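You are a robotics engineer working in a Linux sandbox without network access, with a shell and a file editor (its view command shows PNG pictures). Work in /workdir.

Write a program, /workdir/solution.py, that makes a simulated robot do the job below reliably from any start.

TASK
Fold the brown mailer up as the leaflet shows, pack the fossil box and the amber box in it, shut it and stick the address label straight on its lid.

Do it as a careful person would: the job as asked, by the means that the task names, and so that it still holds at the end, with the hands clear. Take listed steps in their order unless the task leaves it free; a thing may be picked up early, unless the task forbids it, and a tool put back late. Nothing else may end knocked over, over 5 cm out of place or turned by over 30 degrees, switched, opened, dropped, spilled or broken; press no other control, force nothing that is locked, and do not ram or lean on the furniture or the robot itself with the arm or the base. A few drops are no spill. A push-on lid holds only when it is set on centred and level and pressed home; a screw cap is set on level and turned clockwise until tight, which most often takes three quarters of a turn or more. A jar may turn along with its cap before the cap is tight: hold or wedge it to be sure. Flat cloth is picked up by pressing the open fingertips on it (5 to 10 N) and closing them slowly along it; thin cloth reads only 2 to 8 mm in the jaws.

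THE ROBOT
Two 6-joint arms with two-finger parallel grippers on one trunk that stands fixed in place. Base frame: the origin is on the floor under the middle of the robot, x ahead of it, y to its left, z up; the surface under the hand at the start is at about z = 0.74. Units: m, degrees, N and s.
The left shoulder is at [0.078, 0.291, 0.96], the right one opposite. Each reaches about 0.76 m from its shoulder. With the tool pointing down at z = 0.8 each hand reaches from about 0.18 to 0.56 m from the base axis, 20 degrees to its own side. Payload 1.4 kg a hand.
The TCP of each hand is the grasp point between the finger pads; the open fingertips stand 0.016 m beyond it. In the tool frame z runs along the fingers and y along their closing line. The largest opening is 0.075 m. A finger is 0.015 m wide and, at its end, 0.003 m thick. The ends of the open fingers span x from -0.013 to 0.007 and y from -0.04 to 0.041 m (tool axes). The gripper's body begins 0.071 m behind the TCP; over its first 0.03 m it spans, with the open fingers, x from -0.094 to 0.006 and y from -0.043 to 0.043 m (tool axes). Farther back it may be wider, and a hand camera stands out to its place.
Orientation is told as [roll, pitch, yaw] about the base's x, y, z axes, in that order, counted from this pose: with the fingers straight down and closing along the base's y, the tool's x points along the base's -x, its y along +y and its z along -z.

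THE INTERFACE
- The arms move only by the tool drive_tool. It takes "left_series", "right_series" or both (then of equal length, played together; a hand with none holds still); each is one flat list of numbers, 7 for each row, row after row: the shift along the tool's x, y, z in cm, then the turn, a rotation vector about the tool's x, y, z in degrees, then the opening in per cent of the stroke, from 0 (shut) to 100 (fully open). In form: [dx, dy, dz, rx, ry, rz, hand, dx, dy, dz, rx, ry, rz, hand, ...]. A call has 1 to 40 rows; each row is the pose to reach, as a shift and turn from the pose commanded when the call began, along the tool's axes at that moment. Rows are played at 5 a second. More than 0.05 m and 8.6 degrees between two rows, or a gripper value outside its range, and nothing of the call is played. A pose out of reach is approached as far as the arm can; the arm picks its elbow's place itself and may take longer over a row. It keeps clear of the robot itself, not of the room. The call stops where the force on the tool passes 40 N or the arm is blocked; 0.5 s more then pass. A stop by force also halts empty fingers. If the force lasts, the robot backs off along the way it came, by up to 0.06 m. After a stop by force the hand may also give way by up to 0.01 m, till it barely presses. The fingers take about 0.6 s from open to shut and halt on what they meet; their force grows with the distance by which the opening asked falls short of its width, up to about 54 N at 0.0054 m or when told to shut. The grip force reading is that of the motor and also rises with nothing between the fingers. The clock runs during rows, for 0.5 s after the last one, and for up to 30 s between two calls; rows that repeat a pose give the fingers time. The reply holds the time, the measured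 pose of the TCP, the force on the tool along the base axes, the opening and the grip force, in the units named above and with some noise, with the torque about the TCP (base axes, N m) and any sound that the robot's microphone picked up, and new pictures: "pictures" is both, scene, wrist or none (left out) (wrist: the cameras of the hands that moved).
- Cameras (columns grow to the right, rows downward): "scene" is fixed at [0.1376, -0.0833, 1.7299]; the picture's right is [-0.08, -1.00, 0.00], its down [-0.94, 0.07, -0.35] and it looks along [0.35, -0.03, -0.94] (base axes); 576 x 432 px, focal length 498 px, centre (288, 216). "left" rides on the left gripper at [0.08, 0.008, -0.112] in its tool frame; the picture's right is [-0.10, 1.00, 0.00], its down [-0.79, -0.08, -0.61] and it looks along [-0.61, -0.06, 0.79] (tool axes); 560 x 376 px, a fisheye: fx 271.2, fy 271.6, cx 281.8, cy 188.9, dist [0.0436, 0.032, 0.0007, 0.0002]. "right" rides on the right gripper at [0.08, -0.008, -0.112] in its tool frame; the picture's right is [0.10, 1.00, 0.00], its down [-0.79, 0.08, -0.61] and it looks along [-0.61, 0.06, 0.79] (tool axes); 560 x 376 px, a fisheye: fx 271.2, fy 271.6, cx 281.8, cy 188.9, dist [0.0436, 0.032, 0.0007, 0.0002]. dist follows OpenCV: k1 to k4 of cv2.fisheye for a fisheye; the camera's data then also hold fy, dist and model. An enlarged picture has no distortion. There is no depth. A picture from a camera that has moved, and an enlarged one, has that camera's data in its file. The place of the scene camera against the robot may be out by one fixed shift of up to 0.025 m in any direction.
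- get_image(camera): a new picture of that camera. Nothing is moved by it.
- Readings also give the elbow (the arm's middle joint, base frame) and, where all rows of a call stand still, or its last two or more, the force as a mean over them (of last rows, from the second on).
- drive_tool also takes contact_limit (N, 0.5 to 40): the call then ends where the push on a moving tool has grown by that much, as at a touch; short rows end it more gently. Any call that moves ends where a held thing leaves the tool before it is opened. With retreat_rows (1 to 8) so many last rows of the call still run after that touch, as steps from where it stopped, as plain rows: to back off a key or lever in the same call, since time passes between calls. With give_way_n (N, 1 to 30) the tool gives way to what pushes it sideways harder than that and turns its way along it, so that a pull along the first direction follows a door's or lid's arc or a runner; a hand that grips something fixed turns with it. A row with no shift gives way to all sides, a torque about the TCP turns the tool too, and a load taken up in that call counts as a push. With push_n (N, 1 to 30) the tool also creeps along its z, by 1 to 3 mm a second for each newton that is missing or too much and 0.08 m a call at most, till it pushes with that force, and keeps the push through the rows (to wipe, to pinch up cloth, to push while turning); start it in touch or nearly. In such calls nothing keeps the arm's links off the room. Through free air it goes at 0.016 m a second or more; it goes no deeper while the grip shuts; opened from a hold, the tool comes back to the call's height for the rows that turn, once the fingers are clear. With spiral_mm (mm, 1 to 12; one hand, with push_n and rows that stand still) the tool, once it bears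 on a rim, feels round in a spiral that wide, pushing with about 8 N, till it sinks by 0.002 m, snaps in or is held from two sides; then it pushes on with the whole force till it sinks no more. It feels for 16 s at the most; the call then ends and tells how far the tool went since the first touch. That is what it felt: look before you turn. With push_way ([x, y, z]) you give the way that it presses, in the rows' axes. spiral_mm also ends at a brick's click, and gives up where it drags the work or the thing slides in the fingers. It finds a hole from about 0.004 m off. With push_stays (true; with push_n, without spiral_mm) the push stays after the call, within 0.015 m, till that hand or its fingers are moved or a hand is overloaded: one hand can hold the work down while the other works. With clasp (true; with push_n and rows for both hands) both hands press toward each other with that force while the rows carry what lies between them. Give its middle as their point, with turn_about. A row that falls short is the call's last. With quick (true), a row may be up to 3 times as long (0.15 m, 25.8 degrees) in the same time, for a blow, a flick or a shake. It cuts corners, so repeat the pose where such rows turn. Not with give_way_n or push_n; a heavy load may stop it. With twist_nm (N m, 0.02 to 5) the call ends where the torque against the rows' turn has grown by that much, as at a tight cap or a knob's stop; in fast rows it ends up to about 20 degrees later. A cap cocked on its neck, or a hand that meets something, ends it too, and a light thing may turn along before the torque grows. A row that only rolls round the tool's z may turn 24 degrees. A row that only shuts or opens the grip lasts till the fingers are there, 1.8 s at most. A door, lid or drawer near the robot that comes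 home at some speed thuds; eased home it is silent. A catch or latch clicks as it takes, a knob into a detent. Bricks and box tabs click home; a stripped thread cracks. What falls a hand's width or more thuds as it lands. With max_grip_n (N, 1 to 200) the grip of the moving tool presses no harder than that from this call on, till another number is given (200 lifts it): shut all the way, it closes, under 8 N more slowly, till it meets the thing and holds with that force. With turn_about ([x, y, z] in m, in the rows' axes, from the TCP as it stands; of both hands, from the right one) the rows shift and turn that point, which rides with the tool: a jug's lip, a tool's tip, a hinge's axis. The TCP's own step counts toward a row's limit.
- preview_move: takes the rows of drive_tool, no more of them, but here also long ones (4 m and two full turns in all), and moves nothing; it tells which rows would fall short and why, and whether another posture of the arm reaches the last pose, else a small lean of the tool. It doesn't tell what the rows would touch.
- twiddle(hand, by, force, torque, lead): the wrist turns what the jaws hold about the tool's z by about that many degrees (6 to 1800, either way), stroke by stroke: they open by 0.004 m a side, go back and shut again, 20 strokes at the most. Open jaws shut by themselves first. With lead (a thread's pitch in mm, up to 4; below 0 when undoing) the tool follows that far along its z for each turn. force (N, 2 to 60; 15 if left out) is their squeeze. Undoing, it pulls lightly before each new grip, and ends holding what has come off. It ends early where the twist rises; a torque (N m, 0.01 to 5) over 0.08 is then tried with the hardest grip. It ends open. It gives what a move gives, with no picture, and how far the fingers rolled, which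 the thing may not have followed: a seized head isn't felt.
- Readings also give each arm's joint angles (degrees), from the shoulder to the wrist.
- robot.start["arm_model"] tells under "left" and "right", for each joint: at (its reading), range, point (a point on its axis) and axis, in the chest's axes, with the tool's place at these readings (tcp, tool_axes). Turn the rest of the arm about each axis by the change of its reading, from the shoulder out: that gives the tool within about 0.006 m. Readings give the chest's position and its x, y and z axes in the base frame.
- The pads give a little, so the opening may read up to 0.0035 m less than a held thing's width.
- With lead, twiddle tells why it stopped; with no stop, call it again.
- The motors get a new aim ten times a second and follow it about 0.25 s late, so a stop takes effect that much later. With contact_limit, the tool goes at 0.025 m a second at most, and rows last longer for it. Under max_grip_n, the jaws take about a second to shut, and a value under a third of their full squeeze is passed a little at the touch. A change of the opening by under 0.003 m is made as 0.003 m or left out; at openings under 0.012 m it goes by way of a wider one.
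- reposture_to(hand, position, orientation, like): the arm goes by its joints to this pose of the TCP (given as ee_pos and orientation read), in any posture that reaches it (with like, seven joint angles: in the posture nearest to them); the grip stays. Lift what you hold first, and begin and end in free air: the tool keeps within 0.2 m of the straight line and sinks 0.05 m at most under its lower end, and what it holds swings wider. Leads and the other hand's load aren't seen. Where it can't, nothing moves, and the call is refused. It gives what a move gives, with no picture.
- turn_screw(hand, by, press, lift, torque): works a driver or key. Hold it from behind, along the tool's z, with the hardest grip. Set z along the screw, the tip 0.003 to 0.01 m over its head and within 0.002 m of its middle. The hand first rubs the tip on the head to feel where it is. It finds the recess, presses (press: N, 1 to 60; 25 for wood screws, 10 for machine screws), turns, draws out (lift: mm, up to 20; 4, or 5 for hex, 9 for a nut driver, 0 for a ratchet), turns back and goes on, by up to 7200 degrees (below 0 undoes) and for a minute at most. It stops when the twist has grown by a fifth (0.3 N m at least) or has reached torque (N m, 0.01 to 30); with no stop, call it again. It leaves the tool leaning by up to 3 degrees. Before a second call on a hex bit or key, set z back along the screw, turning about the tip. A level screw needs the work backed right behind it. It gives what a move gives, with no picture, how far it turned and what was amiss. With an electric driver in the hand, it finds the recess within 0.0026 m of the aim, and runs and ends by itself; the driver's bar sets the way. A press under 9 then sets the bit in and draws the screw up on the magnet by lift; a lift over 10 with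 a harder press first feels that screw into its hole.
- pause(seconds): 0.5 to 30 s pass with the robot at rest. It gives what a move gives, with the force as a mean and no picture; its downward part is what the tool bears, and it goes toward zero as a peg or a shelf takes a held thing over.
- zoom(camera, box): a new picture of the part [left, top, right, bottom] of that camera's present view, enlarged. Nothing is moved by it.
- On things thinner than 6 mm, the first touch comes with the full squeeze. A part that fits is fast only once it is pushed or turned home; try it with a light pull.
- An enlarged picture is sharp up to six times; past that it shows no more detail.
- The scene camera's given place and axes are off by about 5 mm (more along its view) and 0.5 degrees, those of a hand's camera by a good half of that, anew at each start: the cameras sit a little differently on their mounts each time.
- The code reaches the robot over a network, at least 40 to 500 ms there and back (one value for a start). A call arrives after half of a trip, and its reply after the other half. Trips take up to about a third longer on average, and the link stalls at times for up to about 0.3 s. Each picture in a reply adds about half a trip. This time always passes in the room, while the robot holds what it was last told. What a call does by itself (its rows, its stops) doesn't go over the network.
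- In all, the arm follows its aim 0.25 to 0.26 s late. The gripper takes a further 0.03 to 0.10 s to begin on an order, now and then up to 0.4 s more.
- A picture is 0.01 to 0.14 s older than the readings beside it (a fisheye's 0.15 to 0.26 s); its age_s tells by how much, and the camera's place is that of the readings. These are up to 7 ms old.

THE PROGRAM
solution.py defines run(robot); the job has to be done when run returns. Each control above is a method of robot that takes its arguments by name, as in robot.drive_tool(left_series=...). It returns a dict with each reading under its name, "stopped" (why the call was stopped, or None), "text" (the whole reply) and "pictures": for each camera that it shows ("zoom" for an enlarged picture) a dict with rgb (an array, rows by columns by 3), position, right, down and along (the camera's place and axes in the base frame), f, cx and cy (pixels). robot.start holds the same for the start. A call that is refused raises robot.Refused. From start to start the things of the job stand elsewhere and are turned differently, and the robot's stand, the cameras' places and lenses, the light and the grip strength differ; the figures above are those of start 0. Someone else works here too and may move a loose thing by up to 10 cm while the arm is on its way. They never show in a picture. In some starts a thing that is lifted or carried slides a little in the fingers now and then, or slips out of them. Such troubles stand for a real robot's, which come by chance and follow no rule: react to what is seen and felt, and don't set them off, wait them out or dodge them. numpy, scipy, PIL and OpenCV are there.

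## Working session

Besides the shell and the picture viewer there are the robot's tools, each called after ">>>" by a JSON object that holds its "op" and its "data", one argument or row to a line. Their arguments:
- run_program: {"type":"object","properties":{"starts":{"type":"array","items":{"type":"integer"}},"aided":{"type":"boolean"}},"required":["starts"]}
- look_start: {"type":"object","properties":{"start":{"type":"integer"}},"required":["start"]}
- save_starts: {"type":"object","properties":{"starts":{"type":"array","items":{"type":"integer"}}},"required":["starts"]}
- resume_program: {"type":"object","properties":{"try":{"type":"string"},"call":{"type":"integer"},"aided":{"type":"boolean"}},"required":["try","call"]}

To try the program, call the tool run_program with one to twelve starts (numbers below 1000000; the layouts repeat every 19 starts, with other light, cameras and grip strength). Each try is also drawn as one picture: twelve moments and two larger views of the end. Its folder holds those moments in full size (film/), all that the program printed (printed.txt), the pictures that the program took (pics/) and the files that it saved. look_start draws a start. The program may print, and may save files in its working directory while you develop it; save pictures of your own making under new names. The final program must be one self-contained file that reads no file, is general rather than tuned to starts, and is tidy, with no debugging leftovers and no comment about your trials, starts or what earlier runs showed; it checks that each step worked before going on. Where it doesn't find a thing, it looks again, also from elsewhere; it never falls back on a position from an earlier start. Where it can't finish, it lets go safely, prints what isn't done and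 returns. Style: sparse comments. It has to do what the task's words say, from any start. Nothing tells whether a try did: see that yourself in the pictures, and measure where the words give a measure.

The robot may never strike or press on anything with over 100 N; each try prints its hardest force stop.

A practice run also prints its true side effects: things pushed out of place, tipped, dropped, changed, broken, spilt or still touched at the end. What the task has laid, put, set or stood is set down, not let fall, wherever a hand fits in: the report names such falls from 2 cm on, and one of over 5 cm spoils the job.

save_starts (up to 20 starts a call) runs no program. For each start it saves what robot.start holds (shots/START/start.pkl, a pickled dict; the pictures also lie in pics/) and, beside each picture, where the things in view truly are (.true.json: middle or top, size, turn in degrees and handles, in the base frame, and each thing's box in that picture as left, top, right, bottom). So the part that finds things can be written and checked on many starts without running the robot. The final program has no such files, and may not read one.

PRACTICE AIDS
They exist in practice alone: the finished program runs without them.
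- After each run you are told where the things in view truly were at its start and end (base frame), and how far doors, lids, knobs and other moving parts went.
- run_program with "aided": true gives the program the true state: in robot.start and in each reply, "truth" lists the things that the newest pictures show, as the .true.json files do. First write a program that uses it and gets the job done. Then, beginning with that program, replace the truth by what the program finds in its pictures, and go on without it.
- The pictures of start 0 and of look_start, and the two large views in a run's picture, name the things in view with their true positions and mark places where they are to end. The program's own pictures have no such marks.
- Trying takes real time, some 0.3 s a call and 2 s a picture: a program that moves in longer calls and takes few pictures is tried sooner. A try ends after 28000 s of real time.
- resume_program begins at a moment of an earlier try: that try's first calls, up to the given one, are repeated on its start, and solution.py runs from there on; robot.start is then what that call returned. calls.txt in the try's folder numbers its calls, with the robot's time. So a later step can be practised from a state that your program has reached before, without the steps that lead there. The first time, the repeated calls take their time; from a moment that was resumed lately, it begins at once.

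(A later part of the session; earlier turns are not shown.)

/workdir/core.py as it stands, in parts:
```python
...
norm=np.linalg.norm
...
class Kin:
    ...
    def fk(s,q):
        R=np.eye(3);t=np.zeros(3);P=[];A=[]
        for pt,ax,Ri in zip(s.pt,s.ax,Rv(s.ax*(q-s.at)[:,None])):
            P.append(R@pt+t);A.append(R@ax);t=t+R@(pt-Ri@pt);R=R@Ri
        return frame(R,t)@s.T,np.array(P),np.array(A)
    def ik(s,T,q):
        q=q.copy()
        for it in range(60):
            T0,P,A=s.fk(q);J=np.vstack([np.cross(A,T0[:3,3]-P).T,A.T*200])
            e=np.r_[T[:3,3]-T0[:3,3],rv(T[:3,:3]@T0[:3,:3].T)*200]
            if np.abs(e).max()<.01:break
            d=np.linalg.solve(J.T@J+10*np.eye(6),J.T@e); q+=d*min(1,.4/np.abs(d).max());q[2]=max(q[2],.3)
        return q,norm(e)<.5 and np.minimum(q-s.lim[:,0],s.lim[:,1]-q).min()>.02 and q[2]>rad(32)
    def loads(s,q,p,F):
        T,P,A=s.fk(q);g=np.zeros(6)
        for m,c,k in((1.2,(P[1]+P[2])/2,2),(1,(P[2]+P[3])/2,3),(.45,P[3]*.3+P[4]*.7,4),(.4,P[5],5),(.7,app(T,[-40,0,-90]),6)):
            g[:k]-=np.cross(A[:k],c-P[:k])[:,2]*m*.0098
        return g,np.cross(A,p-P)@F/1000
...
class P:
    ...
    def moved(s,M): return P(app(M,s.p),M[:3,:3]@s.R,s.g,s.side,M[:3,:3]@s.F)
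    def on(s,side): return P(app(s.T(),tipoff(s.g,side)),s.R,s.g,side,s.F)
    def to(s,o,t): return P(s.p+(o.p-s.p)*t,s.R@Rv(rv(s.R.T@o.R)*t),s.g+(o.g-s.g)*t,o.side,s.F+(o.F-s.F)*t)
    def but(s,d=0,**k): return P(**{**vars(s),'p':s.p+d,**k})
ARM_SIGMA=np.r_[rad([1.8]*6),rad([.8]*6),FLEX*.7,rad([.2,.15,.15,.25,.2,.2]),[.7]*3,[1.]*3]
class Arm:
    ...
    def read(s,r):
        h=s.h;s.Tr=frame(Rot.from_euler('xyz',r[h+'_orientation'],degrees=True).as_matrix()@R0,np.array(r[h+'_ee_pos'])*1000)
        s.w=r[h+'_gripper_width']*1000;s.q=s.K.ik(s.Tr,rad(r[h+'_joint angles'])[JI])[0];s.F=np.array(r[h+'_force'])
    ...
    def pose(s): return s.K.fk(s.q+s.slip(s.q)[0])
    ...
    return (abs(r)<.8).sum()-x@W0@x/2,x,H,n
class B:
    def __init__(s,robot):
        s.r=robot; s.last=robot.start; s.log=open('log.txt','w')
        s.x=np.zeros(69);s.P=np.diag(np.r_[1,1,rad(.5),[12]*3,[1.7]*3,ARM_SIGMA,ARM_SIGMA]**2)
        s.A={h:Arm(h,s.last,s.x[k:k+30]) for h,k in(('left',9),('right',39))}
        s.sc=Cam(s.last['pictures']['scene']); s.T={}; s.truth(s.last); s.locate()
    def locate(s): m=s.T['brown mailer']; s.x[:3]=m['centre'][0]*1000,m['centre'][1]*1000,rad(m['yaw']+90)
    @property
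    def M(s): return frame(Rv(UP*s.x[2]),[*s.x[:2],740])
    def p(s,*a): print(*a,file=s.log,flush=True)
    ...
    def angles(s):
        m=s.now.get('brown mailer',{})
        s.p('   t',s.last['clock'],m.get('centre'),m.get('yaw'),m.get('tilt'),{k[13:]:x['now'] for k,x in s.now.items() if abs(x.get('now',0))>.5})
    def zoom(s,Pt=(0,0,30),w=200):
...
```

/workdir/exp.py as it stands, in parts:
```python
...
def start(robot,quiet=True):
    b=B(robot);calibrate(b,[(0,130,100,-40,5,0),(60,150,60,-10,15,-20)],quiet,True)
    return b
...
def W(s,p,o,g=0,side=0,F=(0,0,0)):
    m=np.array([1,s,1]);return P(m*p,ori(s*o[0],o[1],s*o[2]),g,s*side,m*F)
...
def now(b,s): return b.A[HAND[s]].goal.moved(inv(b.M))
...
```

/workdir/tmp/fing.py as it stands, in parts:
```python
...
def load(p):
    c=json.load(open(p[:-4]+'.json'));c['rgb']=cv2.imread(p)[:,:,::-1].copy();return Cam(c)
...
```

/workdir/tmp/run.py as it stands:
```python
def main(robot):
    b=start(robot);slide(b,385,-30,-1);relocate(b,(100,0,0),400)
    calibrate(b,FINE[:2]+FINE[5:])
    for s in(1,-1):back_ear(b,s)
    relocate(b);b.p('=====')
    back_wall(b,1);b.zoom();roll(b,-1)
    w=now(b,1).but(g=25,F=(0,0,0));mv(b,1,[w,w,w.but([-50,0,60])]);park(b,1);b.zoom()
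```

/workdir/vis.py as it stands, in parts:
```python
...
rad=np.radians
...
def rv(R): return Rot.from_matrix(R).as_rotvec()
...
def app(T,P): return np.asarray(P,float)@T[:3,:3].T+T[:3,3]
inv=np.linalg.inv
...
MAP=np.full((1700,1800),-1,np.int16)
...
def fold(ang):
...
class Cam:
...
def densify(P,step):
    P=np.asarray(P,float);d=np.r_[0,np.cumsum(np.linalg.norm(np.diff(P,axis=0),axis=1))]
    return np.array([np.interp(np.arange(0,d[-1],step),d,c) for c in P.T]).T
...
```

```bash
cd /workdir; cat exp.py; cat tmp/run.py
```

```text
HAND={1:'left',-1:'right'}
def calibrate(b,poses,quiet=True,tips=False):
    for X,Y,Z,*o in poses:
        b.go(left=W(1,[X,Y,Z],o,75),right=W(-1,[X,Y,Z],o,75),free=.5,quiet=True)
        for h in b.A:
            if tips:b.tips(h)
            b.look(h,quiet)
        tips=False
def start(robot,quiet=True):
    b=B(robot);calibrate(b,[(0,130,100,-40,5,0),(60,150,60,-10,15,-20)],quiet,True)
    return b
FINE=[(20,190,50,0,0,-10),(-20,120,50,-80,35,0),(-90,140,70,-90,10,0),(-50,150,90,-40,0,0),(-60,140,80,50,0,0),(40,130,70,0,40,-10),(40,130,60,0,0,0)]
def slide(b,x,y,yaw,press=6):
    o=(0,10,-10);pt=(0,110);M0=b.M
    both=lambda f,**k:b.go(left=f(1),right=f(-1),quiet=True,**k)
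    both(lambda s:[W(s,[*pt,50],o),W(s,[*pt,15],o)]);both(lambda s:W(s,[*pt,2],o,F=[0,0,-press]),step=4)
    tips=lambda:np.array([app(b.M,b.tip(h)) for h in b.A])
    t0=tips();local=app(inv(M0),t0);x0=b.x[:3].copy();goal=np.array([x,y,rad(yaw)])
    n=int(max(norm(goal[:2]-x0[:2])/25,abs(goal[2]-x0[2])*110/25))+1;F={h:np.zeros(3) for h in b.A}
    for t in np.r_[1:n+1,n,n]/n:
        b.x[:3]=x0+(goal-x0)*t
        b.go(**{h:W(s,[*local[i,:2]*[1,s],2],o).but(F=F[h]-UP*press) for i,(s,h) in enumerate(HAND.items())},step=8,quiet=True)
        for h in F:F[h]=np.clip(b.force(h)*[1,1,0],-5,5)*.9
        b.p('slide',F,b.tip('left')-local[0],b.tip('right')-local[1])
    t1=tips();ang=lambda t:np.arctan2(*(t[0]-t[1])[1::-1])
    b.x[2]=x0[2]+ang(t1)-ang(t0);b.x[:2]=(t1.mean(0)-Rv(UP*b.x[2])@local.mean(0))[:2]
    for a in b.A.values():a.here()
    both(lambda s:[now(b,s).but(F=-UP*press),now(b,s).but(UP*40,F=(0,0,0))])
    b.P[:3,:3]+=np.diag([3,3,rad(1.5)])**2
def W(s,p,o,g=0,side=0,F=(0,0,0)):
    m=np.array([1,s,1]);return P(m*p,ori(s*o[0],o[1],s*o[2]),g,s*side,m*F)
def mv(b,s,w,**k): return b.go(**{HAND[s]:w},**{'quiet':True,**k})
def now(b,s): return b.A[HAND[s]].goal.moved(inv(b.M))
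def rise(b,s,z=90):
    w=now(b,s).but(F=(0,0,0));mv(b,s,[w.but([0,0,4]),w.but([0,0,max(5,z-w.p[2])])])
def hold(b,s,p,o=(-90,42,0),F=20,g=70,side=3):
    mv(b,s,[W(s,[*p,80],o,g),W(s,[*p,20],o,g)]);mv(b,s,W(s,[*p,5],o,g),step=6);mv(b,s,W(s,[*p,5],o,g,F=[0,-side,-F]))
def relocate(b,*a):
    b.zoom(*a);b.locate();b.P[:3]=0;b.P[:,:3]=0;b.P[:3,:3]=np.diag([.3,.3,rad(.3)])**2
class Flap:
    def __init__(s,b,sg,O,d,L,yaw,pitch=0,k=1.22):
        s.b,s.s,s.O,s.d,s.L,s.yaw,s.pitch,s.k=b,sg,np.array([*O,0.]),np.array([*d,0.]),L,yaw,pitch,k
        s.way=-np.sign(s.d@Rz(yaw)[:,1]);s.g=30
    def w(s,p,lean=10,F=(0,0,0)): return W(s.s,s.O+p,(s.yaw,s.pitch,s.way*lean),s.g,-s.way,np.array(F))
    def at(s,r,a,N=0,lean=10,load=1):
        u=s.d*np.cos(rad(a))+UP*np.sin(rad(a));t=-s.d*np.sin(rad(a))+UP*np.cos(rad(a))
        return s.w(u*r,lean,-N*u+(.25*N+load*s.k*(.45*a+5.5)/r)*t)
    def tip(s): return s.b.tip(HAND[s.s])*[1,s.s,1]
    def go(s,w,**k): mv(s.b,s.s,w,**k)
    def flick(s,N=7,gap=5,top=42):
        p=s.d*(s.L+gap)
        s.go([s.w(p+UP*90),s.w(p+UP*30)]);s.go(s.w(p+UP*12),step=4,free=1)
        s.go(s.w(p-UP*2),step=3)
        s.go(s.w(s.d*s.L-UP*2,10,-s.d*N-UP),step=1.5,quiet=False)
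        p=s.tip()-s.O;s.go(s.w(p+UP*3,10,-s.d*N+UP*.5),quiet=False)
        s.O=s.tip()-s.d*s.L-UP*1.5
        s.go([s.at(s.L,top*t,N*(1-.25*t)) for t in(.25,.5,.75,1)],step=12,quiet=False)
        s.go([s.at(s.L+3,top,load=0),s.w(s.d*(s.L+10)+UP*30)],step=10);s.g=0
    def under(s,lean=20,pitch=None):
        s.go(s.w(s.d*(s.L+10)+UP*3,lean),step=10)
        e=lambda a,h,N:s.w(s.d*(s.L*np.cos(rad(a))+2)+UP*(s.L*np.sin(rad(a))-h),lean,-s.d*N*min(1,70/s.L))
        path=[e(15,10,2),e(15,10,3),e(30,10,3),e(45,10,2.5)];s.pitch=pitch or s.pitch
        s.go(path+[e(60,12,1.5),s.at(s.L-15,75,0,lean)],step=7,quiet=False)
    def flat(s,F,lean=20):
        s.go([s.at(s.L*.75,a,0,lean) for a in(95,115,135,155,166)],step=7,quiet=False)
        s.go(now(s.b,s.s).but(F=[0,0,-F]),hold=10,quiet=False)
        s.go([s.at(s.L*.75,a,0,lean,0) for a in(150,120,90,75)]+[s.at(s.L+12,65,0,10,0),s.at(s.L+45,70,0,10,0)])
def park(b,*S):
    S=S or(1,-1)
    for s in S:rise(b,s,110)
    b.go(**{HAND[s]:W(s,(-30,190,120),(-30,10,0),30) for s in S},quiet=True)
def back_ear(b,s):
    hold(b,-s,(77,30),g=75)
    f=Flap(b,s,(74,82.4),(0,1),49.8,0);f.flick();f.under();f.flat(5);park(b)
def front_wall(b):
    hold(b,-1,(47,25),F=24)
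    f=Flap(b,1,(-54,40),(-1,0),58.6,-90,5,3.7);f.flick(7);f.under(10,40);f.flat(10,10);park(b)
def front_ear(b,s):
    hold(b,-s,(10,125),(-90,30,0),15)
    w=lambda a,z,g,k=0:W(s,(-54+33*np.sin(rad(a)),82.4+33*np.cos(rad(a)),z),(min(90-a,76),0,0),g)
    mv(b,s,[w(0,110,40),w(0,70,40)]);mv(b,s,w(0,36,40),step=8,free=1);mv(b,s,w(0,36,0),max_grip_n=15,hold=3,quiet=False)
    mv(b,s,[w(a,36,0) for a in range(15,166,15)],hold=5,quiet=False);b.zoom()
    mv(b,s,[w(a,36,0) for a in(135,110,88)]);mv(b,s,[w(88,36,20),w(88,36,20),w(88,90,20)]);park(b)
def ear_grip(s,a,g=0,F=(0,0,0),h=36,d=31):
    c,n=np.cos(rad(a)),np.sin(rad(a))
    return W(s,(54+h*c-d*n,82.4,1.4+h*n+d*c),(0,min(10+a,45),0),g,F=F)
def back_wall(b,s):
    hold(b,-s,(-25,30),g=0)
    w=ear_grip(s,0,40);mv(b,s,[w.but([-30,0,60]),w.but(UP*30)]);mv(b,s,w,step=8,free=1);mv(b,s,w.but(g=0),max_grip_n=200,hold=3,quiet=False)
    def at(a,M):
        u=np.array([np.cos(rad(a+41)),0,np.sin(rad(a+41))]);return ear_grip(s,a,F=-3*u+M/48*np.array([-u[2],0,u[0]]))
    for A,M,G in(((10,20),150,200),((30,40),150,200),((55,70),200,12),((80,90),220,12),((100,110),300,12)):
        mv(b,s,[at(a,M) for a in A],step=5,quiet=False,max_grip_n=G);b.pic(HAND[s])
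    mv(b,s,ear_grip(s,90,F=(0,0,-15)),max_grip_n=200,quiet=False);b.pic(HAND[s]);rise(b,-s)
def roll(b,s):
    f=Flap(b,s,(-5,85.6),(0,1),121.6,0,5,2.44);f.flick(5,top=35);b.pic(HAND[s]);f.under(20,32);b.zoom()
    u=lambda a:np.array([0,np.cos(rad(a)),np.sin(rad(a))])
    def at(al,ph,r=40,back=0):
        p=np.array([-5,85.6,1.4])+59.1*u(al)+6.8*u(al+ph/2)+r*u(al+ph)+2*u(al+ph-90)
        F=(220 if ph>0 else 60)/r*u(al+ph+90);lean=15*min(1,(180-ph)/60)
        g=(87.5-p[1])/np.cos(rad(lean))
        if back:F=np.array([0,-4,F[2]])
        return W(s,p,(0,32,-lean),g+(0 if back else 8) if ph>20 else 0,-1,F)
    for path in([(80,0),(91,0)],[(91,15),(91,30)],[(91,45),(91,60)],[(91,80),(91,95)],[(91,110,40,1),(91,125,40,1),(91,140,40,1)],[(91,155,40,1),(91,170,40,1)]):
        mv(b,s,[at(*k) for k in path],step=5,quiet=False);b.pic(HAND[s])
    b.zoom()
    w=at(91,180,40,1).on(0);mv(b,s,w.but(g=0),max_grip_n=25,hold=3,quiet=False);b.pic(HAND[s])
    w=w.but(g=25,F=(0,0,0));mv(b,s,[w,w,w.but([-40,0,70])],step=10);park(b,s);b.zoom()
def run(robot):
    import traceback
    try:main(robot)
    except Exception as e:print([(f.name,f.lineno) for f in traceback.extract_tb(e.__traceback__)][1:],repr(e)[:300])
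def main(robot):
    b=start(robot);slide(b,385,-30,-1);relocate(b,(100,0,0),400)
    calibrate(b,FINE[:2]+FINE[5:])
    for s in(1,-1):back_ear(b,s)
    relocate(b);b.p('=====')
    back_wall(b,1);b.zoom();roll(b,-1)
    w=now(b,1).but(g=25,F=(0,0,0));mv(b,1,[w,w,w.but([-50,0,60])]);park(b,1);b.zoom()
```

```bash
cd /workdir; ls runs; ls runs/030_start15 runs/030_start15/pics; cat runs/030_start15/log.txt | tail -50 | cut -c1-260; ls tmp
```

```text
002_start1
003_start1
004_start1
005_start1
006_start15
007_start18
008_start18
009_start15
009_start18
009_start3
010_start18
011_start18
012_start18
013_start18
014_start18
015_start18
016_start15
017_start15
018_start15
019_start15
020_start15
021_start15
022_start15
023_start15
024_start15
025_start15
026_start15
027_start15
028_start15
029_start15
030_start15
runs/030_start15:
calls.txt
film
film.png
log.txt
pics
printed.txt
solution.py

runs/030_start15/pics:
000_left.json
000_left.png
000_right.json
000_right.png
000_scene.json
000_scene.png
002_zoom.json
002_zoom.png
003_left.json
003_left.png
004_zoom.json
004_zoom.png
005_right.json
005_right.png
008_left.json
008_left.png
009_right.json
009_right.png
018_zoom.json
018_zoom.png
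021_left.json
021_left.png
022_right.json
022_right.png
025_left.json
025_left.png
026_right.json
026_right.png
028_left.json
028_left.png
029_right.json
029_right.png
032_left.json
032_left.png
033_right.json
033_right.png
082_zoom.json
082_zoom.png
092_left.json
092_left.png
094_left.json
094_left.png
097_left.json
097_left.png
099_left.json
099_left.png
101_left.json
101_left.png
103_left.json
103_left.png
106_zoom.json
106_zoom.png
115_right.json
115_right.png
119_zoom.json
119_zoom.png
121_right.json
121_right.png
124_right.json
124_right.png
126_right.json
126_right.png
128_right.json
128_right.png
130_right.json
130_right.png
132_right.json
132_right.png
133_zoom.json
133_zoom.png
136_right.json
136_right.png
140_zoom.json
140_zoom.png
145_zoom.json
145_zoom.png
 l t 49.7 want [ 75.1 131.8   2. ] err [-0.2  0.1 -1. ] rot [-0.7  0.5  0.4] F [-0.  -6.9  0.9] w 30.7
 l t 51.6 want [ 75.  119.1  32.8] err [ 0.4  3.5 -4.2] rot [ 0.5  0.2 -0.1] F [-0.2 -5.5 -0.7] w 30.6
 l t 57.7 want [75.  91.1 33.1] err [ 1.3 -3.   3.6] rot [-0.4 -0.2 -0.2] F [-0.  -1.1 -0.6] w 0.0
 l t 60.5 want [75.  45.9  8.5] err [ 1.3 -1.4 -1.9] rot [ 0.1 -0.4  0.1] F [-0.3 -0.1 -1.6] w 0.0
 l t 63.9 want [75.  45.9  8.5] err [ 1.8 -1.4 -1.5] rot [ 0.2 -0.5  0.2] F [-0.3  0.5 -4.2] w 0.0
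 r t 91.0 want [  74.  -132.2   -2. ] err [-2.4  1.   0.9] rot [ 0.9  0.9 -0.4] F [ 0.3  6.8 -1.4] w 31.0
 r t 92.3 want [  71.6 -131.2    1.9] err [1.  0.1 1.1] rot [ 0.5  0.3 -0.3] F [-0.1  7.   0.1] w 31.0
 r t 94.1 want [  72.6 -118.4   34.8] err [-0.4  3.8  3.2] rot [ 0.6  0.4 -0.1] F [ 0.2  4.6 -3.2] w 30.7
 r t 100.3 want [ 72.6 -90.4  35.1] err [0.1 1.7 2. ] rot [ 0.6 -0.   0.3] F [ 0.1  1.2 -0.2] w 0.0
 r t 102.9 want [ 72.6 -45.1  10.6] err [-1.2  0.2 -2.9] rot [0.1 0.1 0.3] F [ 0.   0.3 -1.5] w 0.0
 r t 106.4 want [ 72.6 -45.1  10.6] err [-0.7  0.2 -3. ] rot [-0.1  0.3  0.3] F [-0.1 -0.4 -3.9] w 0.0
   t 118.0 [0.38, -0.026, 0.742] -87.0 0 {'right back ear': 99.2, 'left back ear': 99.2}
=====
 l t 132.5 want [90.  82.4 32.4] err [-1.8  1.  -3.3] rot [-0.2  0.2 -0.3] F [-0.  0.  1.] w 1.9
 l t 133.9 want [77.2 82.4 42.8] err [-3.1  2.  -3.4] rot [0.  0.9 0.6] F [-4.2 -0.  -0.3] w 1.9
   t 133.9 [0.379, -0.023, 0.741] -86.0 0 {'left back ear': 89.6, 'back wall': 19.2, 'right back ear': 99.2}
 l t 135.6 want [61.7 82.4 48.3] err [-0.2  3.2 -4.2] rot [-0.2  0.6  0.8] F [-5.2  0.1 -0.2] w 1.9
   t 135.6 [0.378, -0.023, 0.741] -85.0 0 {'left back ear': 89.0, 'back wall': 34.5, 'right back ear': 99.2}
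 l t 137.6 want [37.2 82.4 45.8] err [ 8.9  9.5 -1.5] rot [-0.1 -1.1  3. ] F [-7.9 -0.7 -0.1] w 2.7
   t 137.6 [0.372, -0.02, 0.741] -81.0 0 {'left back ear': 88.6, 'back wall': 36.4, 'right back ear': 99.1}
 l t 139.3 want [23.  82.4 37.4] err [18.6  9.5  7. ] rot [-0.  -3.7  3.8] F [-8.5 -1.2 -1.8] w 2.7
   t 139.3 [0.371, -0.02, 0.741] -80.0 0 {'left back ear': 88.8, 'right back ear': 99.1, 'back wall': 39.3}
 l t 140.9 want [12.6 82.4 24.6] err [26.6  8.3 19.3] rot [-0.  -6.5  4.6] F [-6.8 -2.  -7.1] w 2.6
   t 140.9 [0.371, -0.02, 0.741] -80.0 0 {'left back ear': 89.5, 'right back ear': 99.1, 'back wall': 42.2}
 l t 142.9 want [23.  82.4 37.4] err [17.5  7.8  7.2] rot [-0.5 -3.5  4.1] F [ -6.2  -1.  -12.1] w 2.1
   t 142.9 [0.371, -0.02, 0.741] -80.0 0 {'left back ear': 88.2, 'right back ear': 99.1, 'back wall': 39.1}
   t 146.6 [0.369, -0.019, 0.742] -81.0 0 {'left back ear': 88.5, 'back wall': 38.9, 'right back ear': 99.1}
 r t 156.4 want [  -5.  -207.2   -2. ] err [-1.1  5.6  1.9] rot [ 1.9  0.2 -0. ] F [ 0.3  3.9 -2. ] w 30.1
 r t 157.6 want [  -6.1 -201.6    2.9] err [-2.8  1.1 -0.1] rot [0.9 0.9 0.1] F [0.3 4.7 0.4] w 30.2
 r t 160.2 want [  -8.9 -178.5   71.1] err [ 1.9 17.   1.3] rot [ 3.4 -0.4  0.4] F [-0.2  0.2 -0. ] w 29.8
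   t 162.5 [0.363, -0.019, 0.742] -83.0 0 {'left back ear': 89.3, 'back wall': 38.1}
 r t 169.8 want [  -8.9 -106.5  104.3] err [2.6 4.2 3.5] rot [ 0.9 -0.4  0.6] F [-0.2  0.1  0.1] w 0.0
   t 169.8 [0.363, -0.019, 0.742] -83.0 0 {'left back ear': 89.3, 'back wall': 38.0, 'right back ear': 99.1}
 r t 171.8 want [ -5.  -85.8 107.3] err [0.8 7.1 2.7] rot [ 1.7 -0.4  0.7] F [-0.2  0.   0.4] w 0.0
   t 171.8 [0.362, -0.019, 0.742] -83.0 0 {'left back ear': 89.4, 'back wall': 38.0, 'right back ear': 99.1}
 r t 173.9 want [ -5.  -63.8 102.3] err [-10.2  18.5  -0.5] rot [4.  1.7 2.6] F [-0.3 -1.   1. ] w 33.0
   t 173.9 [0.362, -0.019, 0.742] -83.0 0 {'left back ear': 89.4, 'back wall': 38.0, 'right back ear': 99.1}
 r t 175.9 want [ -5.  -47.1  87.5] err [-20.2   0.7 -15.9] rot [-0.   4.5  1.5] F [-0.5 -1.2  2.2] w 49.9
   t 175.9 [0.362, -0.019, 0.742] -83.0 0 {'left back ear': 89.5, 'right back ear': 99.1, 'back wall': 38.0}
 r t 177.9 want [ -5.  -39.5  62.8] err [-29.5 -18.4 -26. ] rot [-4.   6.1  0.2] F [-0.2 -1.5  3. ] w 56.0
   t 177.9 [0.362, -0.019, 0.742] -83.0 0 {'left back ear': 89.5, 'back wall': 38.0, 'right back ear': 99.1}
 r t 180.6 want [ -5.  -51.4  32.9] err [-9.7 16.3 -1.7] rot [3.2 2.1 2.4] F [-0.3 -0.9  0.9] w 37.0
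   t 180.6 [0.362, -0.019, 0.742] -84.0 0 {'left back ear': 89.5, 'right back ear': 99.1, 'back wall': 37.9}
 r t 182.6 want [ -5.  -69.6  21.8] err [ 4.  26.2  7.6] rot [ 5.3 -0.8  1.7] F [-1.  -0.8  1.6] w 18.2
   t 182.6 [0.362, -0.019, 0.742] -84.0 0 {'left back ear': 89.5, 'right back ear': 99.1, 'back wall': 37.9}
   t 182.6 [0.362, -0.019, 0.742] -84.0 0 {'left back ear': 89.5, 'right back ear': 99.1, 'back wall': 37.9}
 r t 184.8 want [ -5.  -82.   20.3] err [ 8.3 28.1  9.5] rot [ 5.8 -1.6  1.8] F [-1.1 -0.5  1.7] w 0.0
   t 184.8 [0.362, -0.019, 0.742] -84.0 0 {'left back ear': 89.5, 'right back ear': 99.1, 'back wall': 37.9}
   t 192.0 [0.362, -0.019, 0.742] -84.0 0 {'left back ear': 89.5, 'back wall': 37.9}
   t 199.5 [0.356, -0.018, 0.742] -84.0 0 {'left back ear': 89.5, 'right back ear': 99.0}
L.py
MT.pkl
a.png
cal1.pkl
cal1.py
cal2.py
cal3.py
chroma.py
fing.py
fing2.py
fing3.py
fric.py
k.py
lay.py
m0.png
m1.png
m2.png
m3.png
mosaic.npy
ov.py
rect.py
rect2.py
run.py
tab.py
top.py
z1.png
z2.png
```

View /workdir/start0/pics/000_scene.png

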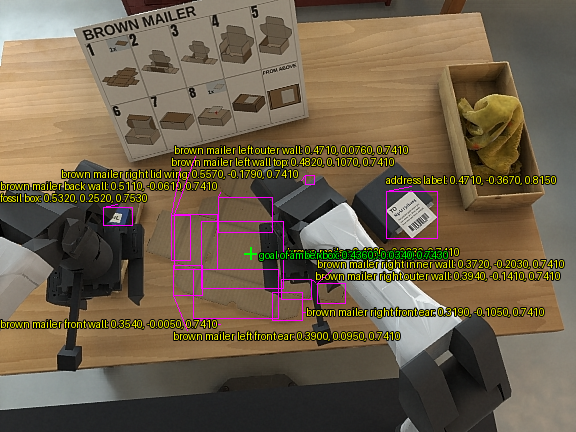

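```bash
cd /workdir; ls runs/002_start1/pics runs/003_start1/pics | head -40; d=runs/030_start15/pics; python3 mont.py tmp/a.png 3 .7 $d/082_zoom.png $d/092_left.png $d/094_left.png $d/097_left.png $d/101_left.png $d/106_zoom.png; cat mont.py; head -60 runs/030_start15/calls.txt | cut -c1-200 | tail -5
```

```text
runs/002_start1/pics:
000_left.json
000_left.png
000_right.json
000_right.png
000_scene.json
000_scene.png
001_zoom.json
001_zoom.png
002_zoom.json
002_zoom.png
003_zoom.json
003_zoom.png
004_zoom.json
004_zoom.png
005_zoom.json
005_zoom.png
006_zoom.json
006_zoom.png
007_zoom.json
007_zoom.png
008_zoom.json
008_zoom.png

runs/003_start1/pics:
000_left.json
000_left.png
000_right.json
000_right.png
000_scene.json
000_scene.png
001_left.json
001_left.png
001_right.json
001_right.png
001_scene.json
001_scene.png
025_left.json
025_left.png
025_scene.json
import sys,cv2,numpy as np,glob
# mont.py out ncols scale files...
out,nc,sc=sys.argv[1],int(sys.argv[2]),float(sys.argv[3])
fs=sys.argv[4:]
ims=[]
for f in fs:
    im=cv2.imread(f)
    im=cv2.resize(im,None,fx=sc,fy=sc,interpolation=cv2.INTER_AREA if sc<1 else cv2.INTER_CUBIC)
    cv2.putText(im,f.split('/')[-1][:-4],(3,14),0,.5,(0,255,255),1)
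    ims.append(im)
H=max(i.shape[0] for i in ims);W=max(i.shape[1] for i in ims)
nr=-(-len(ims)//nc)
o=np.zeros((H*nr,W*nc,3),np.uint8)
for k,im in enumerate(ims): o[k//nc*H:k//nc*H+im.shape[0],k%nc*W:k%nc*W+im.shape[1]]=im
cv2.imwrite(out,o)
56 96.0 s drive_tool
57 97.2 s drive_tool
58 100.3 s drive_tool
59 102.9 s drive_tool
60 106.4 s drive_tool
```

View /workdir/tmp/a.png

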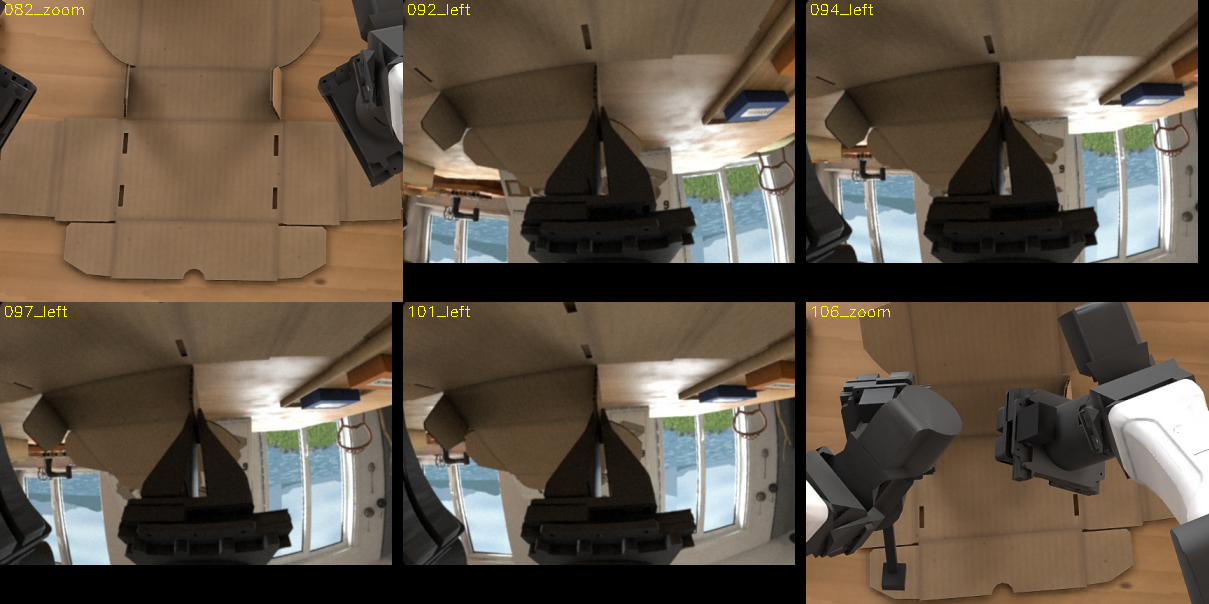

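```bash
cd /workdir
cat tmp/top.py; python3 tmp/top.py; ls -la tmp/*.png; cat shots/15/pics/000_scene.true.json | head -c 1500
```

```text
import sys,pickle,json
sys.path.insert(0,'/workdir')
from vis import *
ims=[]
for k in range(19):
    s=pickle.load(open(f'shots/{k}/start.pkl','rb'));c=Cam(s['pictures']['scene'])
    X,Y=np.meshgrid(np.arange(900,0,-4.),np.arange(560,-560,-4.),indexing='ij')
    im=c.sample(c.px(app(inv(c.T),np.dstack([X,Y,X*0+740]))),c.rgb)[:,:,::-1].copy()
    for x in(200,400,600): cv2.line(im,(0,(900-x)//4),(6,(900-x)//4),(0,0,255),1)
    cv2.circle(im,(140,125),3,(0,0,255),-1);cv2.putText(im,str(k),(4,18),0,.6,(0,255,255),2);ims.append(im)
ims.append(ims[0]*0)
cv2.imwrite('tmp/a.png',np.vstack([np.hstack(ims[i:i+5]) for i in range(0,20,5)]))
-rw-r--r-- 1 agent agent 1987835 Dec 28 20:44 tmp/a.png
-rw-r--r-- 1 agent agent 2359903 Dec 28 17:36 tmp/m0.png
-rw-r--r-- 1 agent agent 2273450 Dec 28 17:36 tmp/m1.png
-rw-r--r-- 1 agent agent 2259187 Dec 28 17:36 tmp/m2.png
-rw-r--r-- 1 agent agent  407491 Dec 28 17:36 tmp/m3.png
-rw-r--r-- 1 agent agent 1519491 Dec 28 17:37 tmp/z1.png
-rw-r--r-- 1 agent agent 1449056 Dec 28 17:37 tmp/z2.png
{"time_s": 0.0, "things": [{"name": "brown mailer", "centre": [0.359, -0.015, 0.741], "size": [0.171, 0.108, 0.003], "yaw": -81.0, "tilt": 0, "foot_top_z": [0.74, 0.743], "box": [193, 245, 277, 300]}, {"name": "fossil box", "centre": [0.484, 0.263, 0.753], "size": [0.07, 0.05, 0.017], "yaw": -87.0, "tilt": 0, "foot_top_z": [0.745, 0.762], "box": [102, 192, 132, 216]}, {"name": "brown mailer inside", "top": [0.363, -0.015, 0.743], "size": [0.127, 0.081], "yaw": -81.0}, {"name": "amber box", "centre": [0.388, 0.258, 0.753], "size": [0.066, 0.046, 0.017], "yaw": -87.0, "tilt": 0, "foot_top_z": [0.745, 0.762], "box": [88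, 234, 125, 258]}, {"name": "address label", "centre": [0.444, -0.408, 0.815], "size": [0.07, 0.075, 0.0], "yaw": -64.0, "tilt": 0, "foot_top_z": [0.814, 0.816], "box": [408, 211, 457, 256]}, {"name": "brown mailer right front ear", "centre": [0.295, -0.133, 0.741], "handles": [[0.302, -0.151, 0.741]], "moves": "turns", "axis": [-0.99, -0.16, 0.0], "pivot": [0.289, -0.11, 0.741], "now": -0.0, "shut_open": [90.0, 0.0], "box": [278, 292, 303, 320]}, {"name": "brown mailer left inner wall", "centre": [0.33, 0.163, 0.741], "handles": [[0.327, 0.184, 0.741]], "moves": "turns", "axis": [0.99, 0.16, 0.0], "pivot": [0.335, 0.134, 0.741], "now": 0.0, "shut_open": [90.0, 0.0], "box": [133, 253, 162, 302]}, {"name": "brown mailer right outer wall", "centre": [0.378, -0.129, 0.741], "moves": "turns", "axis": [-0.99, -0.16, 0.0], "pivot": [0.373, -0.1, 0.741], "now": -0.0, "sh
```

View /workdir/tmp/a.png

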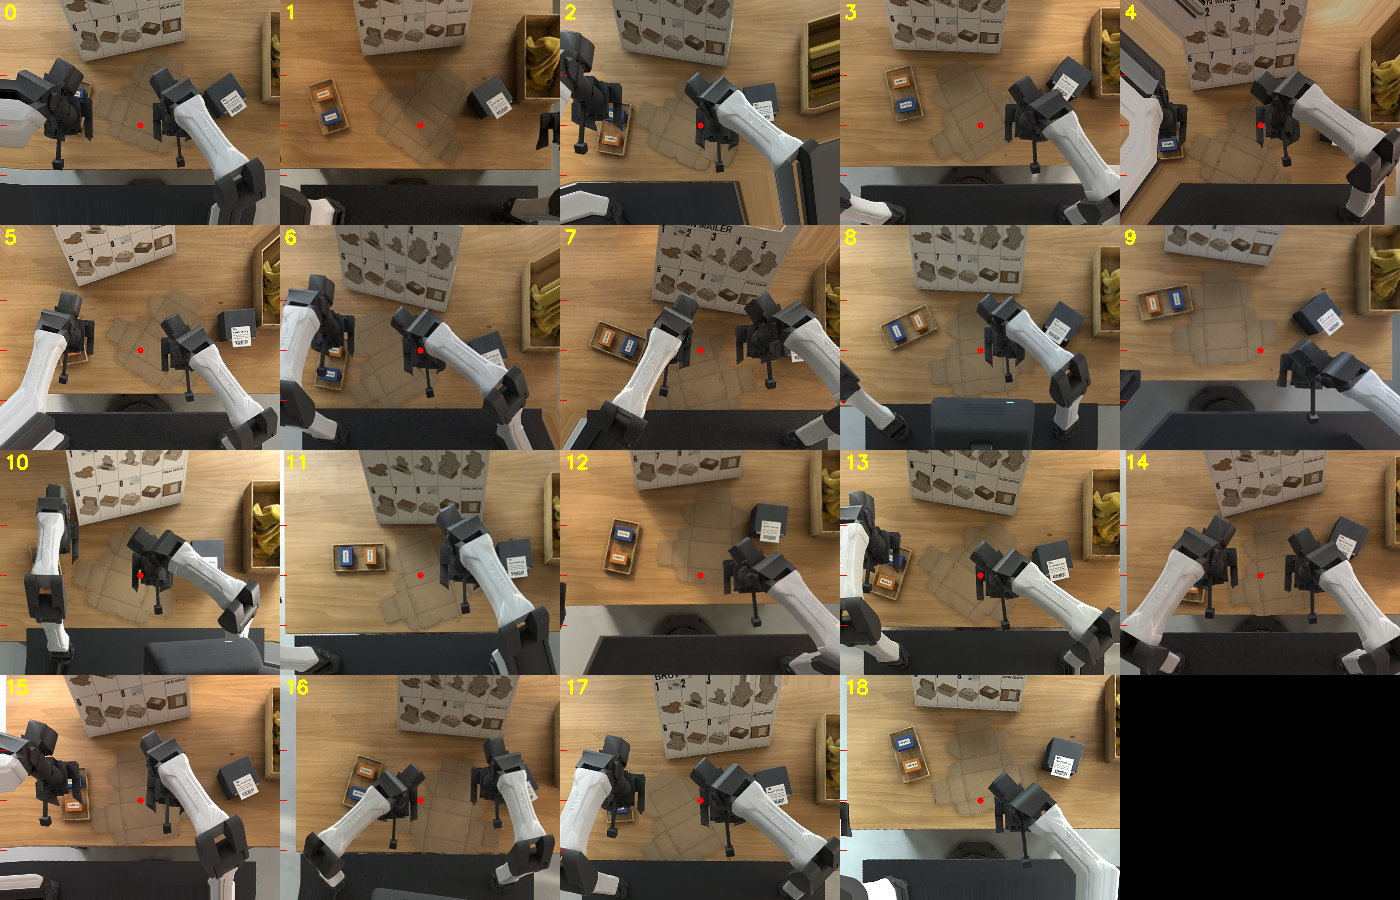

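```bash
cd /workdir; cp exp.py tmp/exp_old.py
cat > dev.py <<'E'
# development harness (not part of the final program)
import pickle,base64,traceback
class Counted:
    def __init__(s,r,n=0): s.r_=r;s.n=n;s.start=r.start;s.Refused=r.Refused
    def __getattr__(s,k):
        def f(**a):
            out=getattr(s.r_,k)(**a);s.n+=1;return out
        return f
def save(b,tag):
    if DRY:return
    d={k:v for k,v in vars(b).items() if k not in('r','log','A','sc','last')}
    d['A']={h:{k:(vars(v) if k=='goal' else v) for k,v in vars(a).items() if k!='K'} for h,a in b.A.items()}
    d['K']={h:vars(a.K) for h,a in b.A.items()};d['sc']={k:v for k,v in vars(b.sc).items() if k not in('rgb','feat')}
    pickle.dump(d,open(f'ck_{tag}.pkl','wb'));b.p('CHECKPOINT',tag,'call',b.r.n)
def restore(robot):
    d=pickle.loads(base64.b64decode(CK));mk=lambda c,v:(lambda o:(vars(o).update(v),o)[1])(c.__new__(c))
    b=mk(B,d);b.r=robot;b.log=open('log.txt','w');b.last=robot.start;b.sc=mk(Cam,d['sc'])
    b.A={h:mk(Arm,v) for h,v in d['A'].items()}
    for h,k in(('left',9),('right',39)):a=b.A[h];a.K=mk(Kin,d['K'][h]);a.goal=mk(P,a.goal);a.x=b.x[k:k+30]
    return b
DRY=False
def run(robot):
    try:main(Counted(robot))
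    except Exception as e:print([(f.name,f.lineno) for f in traceback.extract_tb(e.__traceback__)][1:],repr(e)[:300])
E
cat > mk.sh <<'E'
# mk.sh [run number, checkpoint tag]
cat vis.py core.py exp.py dev.py tmp/run.py > solution.py
if [ -n "$1" ]; then echo "CK='$(base64 -w0 runs/$1_*/ck_$2.pkl)'" >> solution.py; grep "CHECKPOINT $2 " runs/$1_*/log.txt; fi
E
cat > dry.py <<'E'
import sys,pickle,json
src=''.join(open('/workdir/'+f).read() for f in('vis.py','core.py','exp.py','dev.py'))
exec(src);DRY=True
from scipy.ndimage import distance_transform_edt as edt
DIST=[edt(MAP[::4,::4]!=i) for i in range(len(NAMES))]
OUT=np.array([(4,16),(-6,16),(-9,14.4),(-17,5.6),(-28,-10),(-60,-28),(-95,-40),(-95,-55),(4,-55),(4,16)],float)
_o=densify(OUT,4);_g=np.array([(x,z) for x in range(-92,4,8) for z in range(-52,16,8) if cv2.pointPolygonTest(OUT.astype('f4'),(x,z),False)>0])
_f=np.vstack([_o,_g])
def boxpts(x,y,z,st=9):
    G=np.stack(np.meshgrid(*[np.linspace(a,b,int(abs(b-a)/st)+2) for a,b in(x,y,z)]),-1).reshape(-1,3)
    return G[np.any([(G[:,i]==v) for i,r in enumerate((x,y,z)) for v in r],0)]
BODY=np.vstack([boxpts((-94,6),(-43,43),(-101,-71)),boxpts((-94,6),(-58,58),(-71,-55)),boxpts((-80,-8),(-36,36),(-170,-101))])
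CAMERA=np.vstack([boxpts((0,75),(-6,6),(-122,-108)),boxpts((72,98),(-22,22),(-128,-100))])
def cloud(g):
    F=np.vstack([np.c_[_f[:,0],s*(g/2+t*(3+(16-_f[:,1])*.3)),_f[:,1]] for s in(1,-1) for t in(0,1)])
    return {'tip':F[F[:,2]>4],'fing':F[F[:,2]<=4],'body':BODY,'cam':CAMERA}
def gaps(Pm,T):
    o={}
    for i,n in enumerate(NAMES):
        q=app(inv(T[n]),Pm);c=np.round(q[:,:2]+[130,225]).astype(int);cc=np.clip(c,0,[424,449])
        d=DIST[i][cc[:,0],cc[:,1]]+norm(c-cc,axis=1);o[n]=np.hypot(d,np.maximum(abs(q[:,2]-1.4)-1.4,0)).min()
    return o
class Dry(B):
    def __init__(s,k=15,pose=None):
        st=pickle.load(open(f'/workdir/shots/{k}/start.pkl','rb'));st['truth']=json.load(open(f'/workdir/shots/{k}/pics/000_scene.true.json'))
        class R:start=st;n=0
        B.__init__(s,R());s.log=sys.stdout;s.rec=[];s.on=True
        if pose:s.x[:3]=pose[0],pose[1],rad(pose[2])
        for h,sg in(('left',1),('right',-1)):s.A[h].goal=W(sg,(-30,190,120),(-30,10,0),30).moved(s.M)
    def zoom(s,*a,**k):pass
    pic=look=tips=locate=angles=zoom
    def tip(s,h):return s.A[h].goal.moved(inv(s.M)).p
    def force(s,h):return s.A[h].goal.moved(inv(s.M)).F
    def go(s,step=30,hold=0,left=None,right=None,**kw):
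        fr=sys._getframe(1)
        while fr.f_code.co_name in('mv','go','<lambda>'):fr=fr.f_back
        tag=f'{fr.f_code.co_name}:{fr.f_lineno-OFFSET}'
        for h,t in(('left',left),('right',right)):
            if t is None:continue
            A=s.A[h];best={};qs=[];wx=999;o=s.A['left' if h=='right' else 'right'];lo={}
            other=app(o.goal.T(),np.vstack(list(cloud(o.goal.g).values())))[::5];arm=999
            for w in t if isinstance(t,list) else[t]:
                wm=w.moved(s.M);c=A.goal.on(wm.side);n=int(max(norm(c.p-wm.p)/12,np.degrees(norm(rv(c.R.T@wm.R)))/8))+1
                for u in np.arange(1,n+1)/n:
                    g=c.to(wm,u);q,ok=A.K.ik(g.T(),A.qt);A.qt=q;qs.append(q)
                    if not ok:best['IK']=-1
                    wx=min(wx,A.K.fk(q)[1][3:,0].min())
                    ang={**s.ang,**getattr(w,'ang',{})}
                    if hasattr(w,'ang') and u<1:continue
                    T=fold(ang)
                    for part,C in cloud(g.g).items():
                        Pw=app(g.T(),C);Pm=app(inv(s.M),Pw)
                        if part!='tip':
                            for k,d in gaps(Pm,T).items():best[part+'-'+k]=min(best.get(part+'-'+k,99),d)
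                            arm=min(arm,norm(Pw[::5,None]-other,axis=2).min())
                        far=abs(Pm[:,1])>225
                        if far.any():lo['out']=min(lo.get('out',999),Pm[far,2].min())
                        if part in('body','cam'):lo['z']=min(lo.get('z',999),Pm[:,2].min())
                A.goal=wm;s.ang.update(getattr(w,'ang',{}))
            qs=np.degrees(qs);m=np.minimum(qs-np.degrees(A.K.lim[:,0]),np.degrees(A.K.lim[:,1])-qs).min(0)
            msg={k:round(float(v)) for k,v in best.items() if v<LIMIT}
            if m.min()<6:msg['q%d'%(m.argmin()+1)]=round(m.min())
            if qs[:,2].min()<40:msg['elbow']=round(qs[:,2].min())
            if wx<215:msg['wrist x']=round(wx)
            if arm<45:msg['arm']=round(arm)
            if lo.get('out',999)<90:msg['out z']=round(lo['out'])
            if lo['z']<20:msg['low']=round(lo['z'])
            if msg and s.on:print(tag,h[0],w.p,msg)
OFFSET=sum(open('/workdir/'+f).read().count('\n') for f in('vis.py','core.py'));LIMIT=5
E
python3 - <<'E'
s=open('core.py').read()
s=s.replace("s.sc=Cam(s.last['pictures']['scene']); s.T={};","s.ang={};s.sc=Cam(s.last['pictures']['scene']); s.T={};")
s=s.replace("def but(s,d=0,**k): return P(**{**vars(s),'p':s.p+d,**k})","def but(s,d=0,**k): return P(**{'p':s.p+d,'R':s.R,'g':s.g,'side':s.side,'F':s.F,**k})\n    def having(s,**ang): s.ang=ang;return s")
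s=s.replace("s.p('   t',s.last['clock'],m.get('centre'),m.get('yaw'),m.get('tilt'),{k[13:]:x['now'] for k,x in s.now.items() if abs(x.get('now',0))>.5})",
"s.p('   t',s.last['clock'],m.get('centre'),m.get('yaw',-90)+90,m.get('tilt'),' '.join(f\"{TRUE_NAMES[k[13:]]}={x['now']:.0f}\" for k,x in sorted(s.now.items()) if abs(x.get('now',0))>.9))")
s=s.replace("class B:","TRUE_NAMES={'front wall':'front','back wall':'back','lid':'lid','tuck flap':'tuck',**{f'{a} {b}':c+a[0].upper() for a in('left','right') for b,c in(('front ear','earF'),('back ear','earB'),('lid wing','wing'),('outer wall','outer'),('wall top','top'),('inner wall','inner'))}}\nclass B:")
open('core.py','w').write(s)
import json
print(sorted(x['name'] for x in json.load(open('shots/18/pics/000_scene.true.json'))['things']))
E
```

```text
['address label', 'amber box', 'brown mailer', 'brown mailer back wall', 'brown mailer front wall', 'brown mailer inside', 'brown mailer left front ear', 'brown mailer left inner wall', 'brown mailer left outer wall', 'brown mailer left wall top', 'brown mailer right back ear', 'brown mailer right front ear', 'brown mailer right inner wall', 'brown mailer right outer wall', 'brown mailer right wall top', 'fossil box']
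```

```bash
cd /workdir; cat shots/*/pics/*.true.json | grep -o '"name": "[^"]*"' | sort | uniq -c; python3 -c "
import pickle,numpy as np
s=pickle.load(open('shots/15/start.pkl','rb'));m=s['arm_model']['left'];print(np.round(m['range']));print(np.round(np.array(m['point'])*1000));print(m['at'],m['tcp'])"
```

```text
     57 "name": "address label"
     57 "name": "amber box"
     42 "name": "brown mailer back wall"
     45 "name": "brown mailer front wall"
     57 "name": "brown mailer inside"
     18 "name": "brown mailer left back ear"
     42 "name": "brown mailer left front ear"
     36 "name": "brown mailer left inner wall"
      9 "name": "brown mailer left lid wing"
     42 "name": "brown mailer left outer wall"
     48 "name": "brown mailer left wall top"
      6 "name": "brown mailer lid"
     51 "name": "brown mailer right back ear"
     54 "name": "brown mailer right front ear"
     54 "name": "brown mailer right inner wall"
     21 "name": "brown mailer right lid wing"
     57 "name": "brown mailer right outer wall"
     57 "name": "brown mailer right wall top"
     57 "name": "brown mailer"
     57 "name": "fossil box"
      9 "name": "label feeder"
     27 "name": "swap tray"
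      3 "name": "washing trug"
      3 "name": "yellow t-shirt"
[[-148.  173.]
 [ -88.  118.]
 [   0.    0.]
 [   2.  175.]
 [ -88.   88.]
 [   2.  178.]
 [-118.  118.]]
[[ 60. 300. -41.]
 [ 79. 294.   0.]
 [ 79. 294.   0.]
 [147. 272. 254.]
 [387. 195. 237.]
 [425. 183. 163.]
 [387. 195. 128.]]
[17.74, 15.72, 0.0, 91.96, 72.09, 89.85, 17.54] [0.3437, 0.1949, -0.0035]
```

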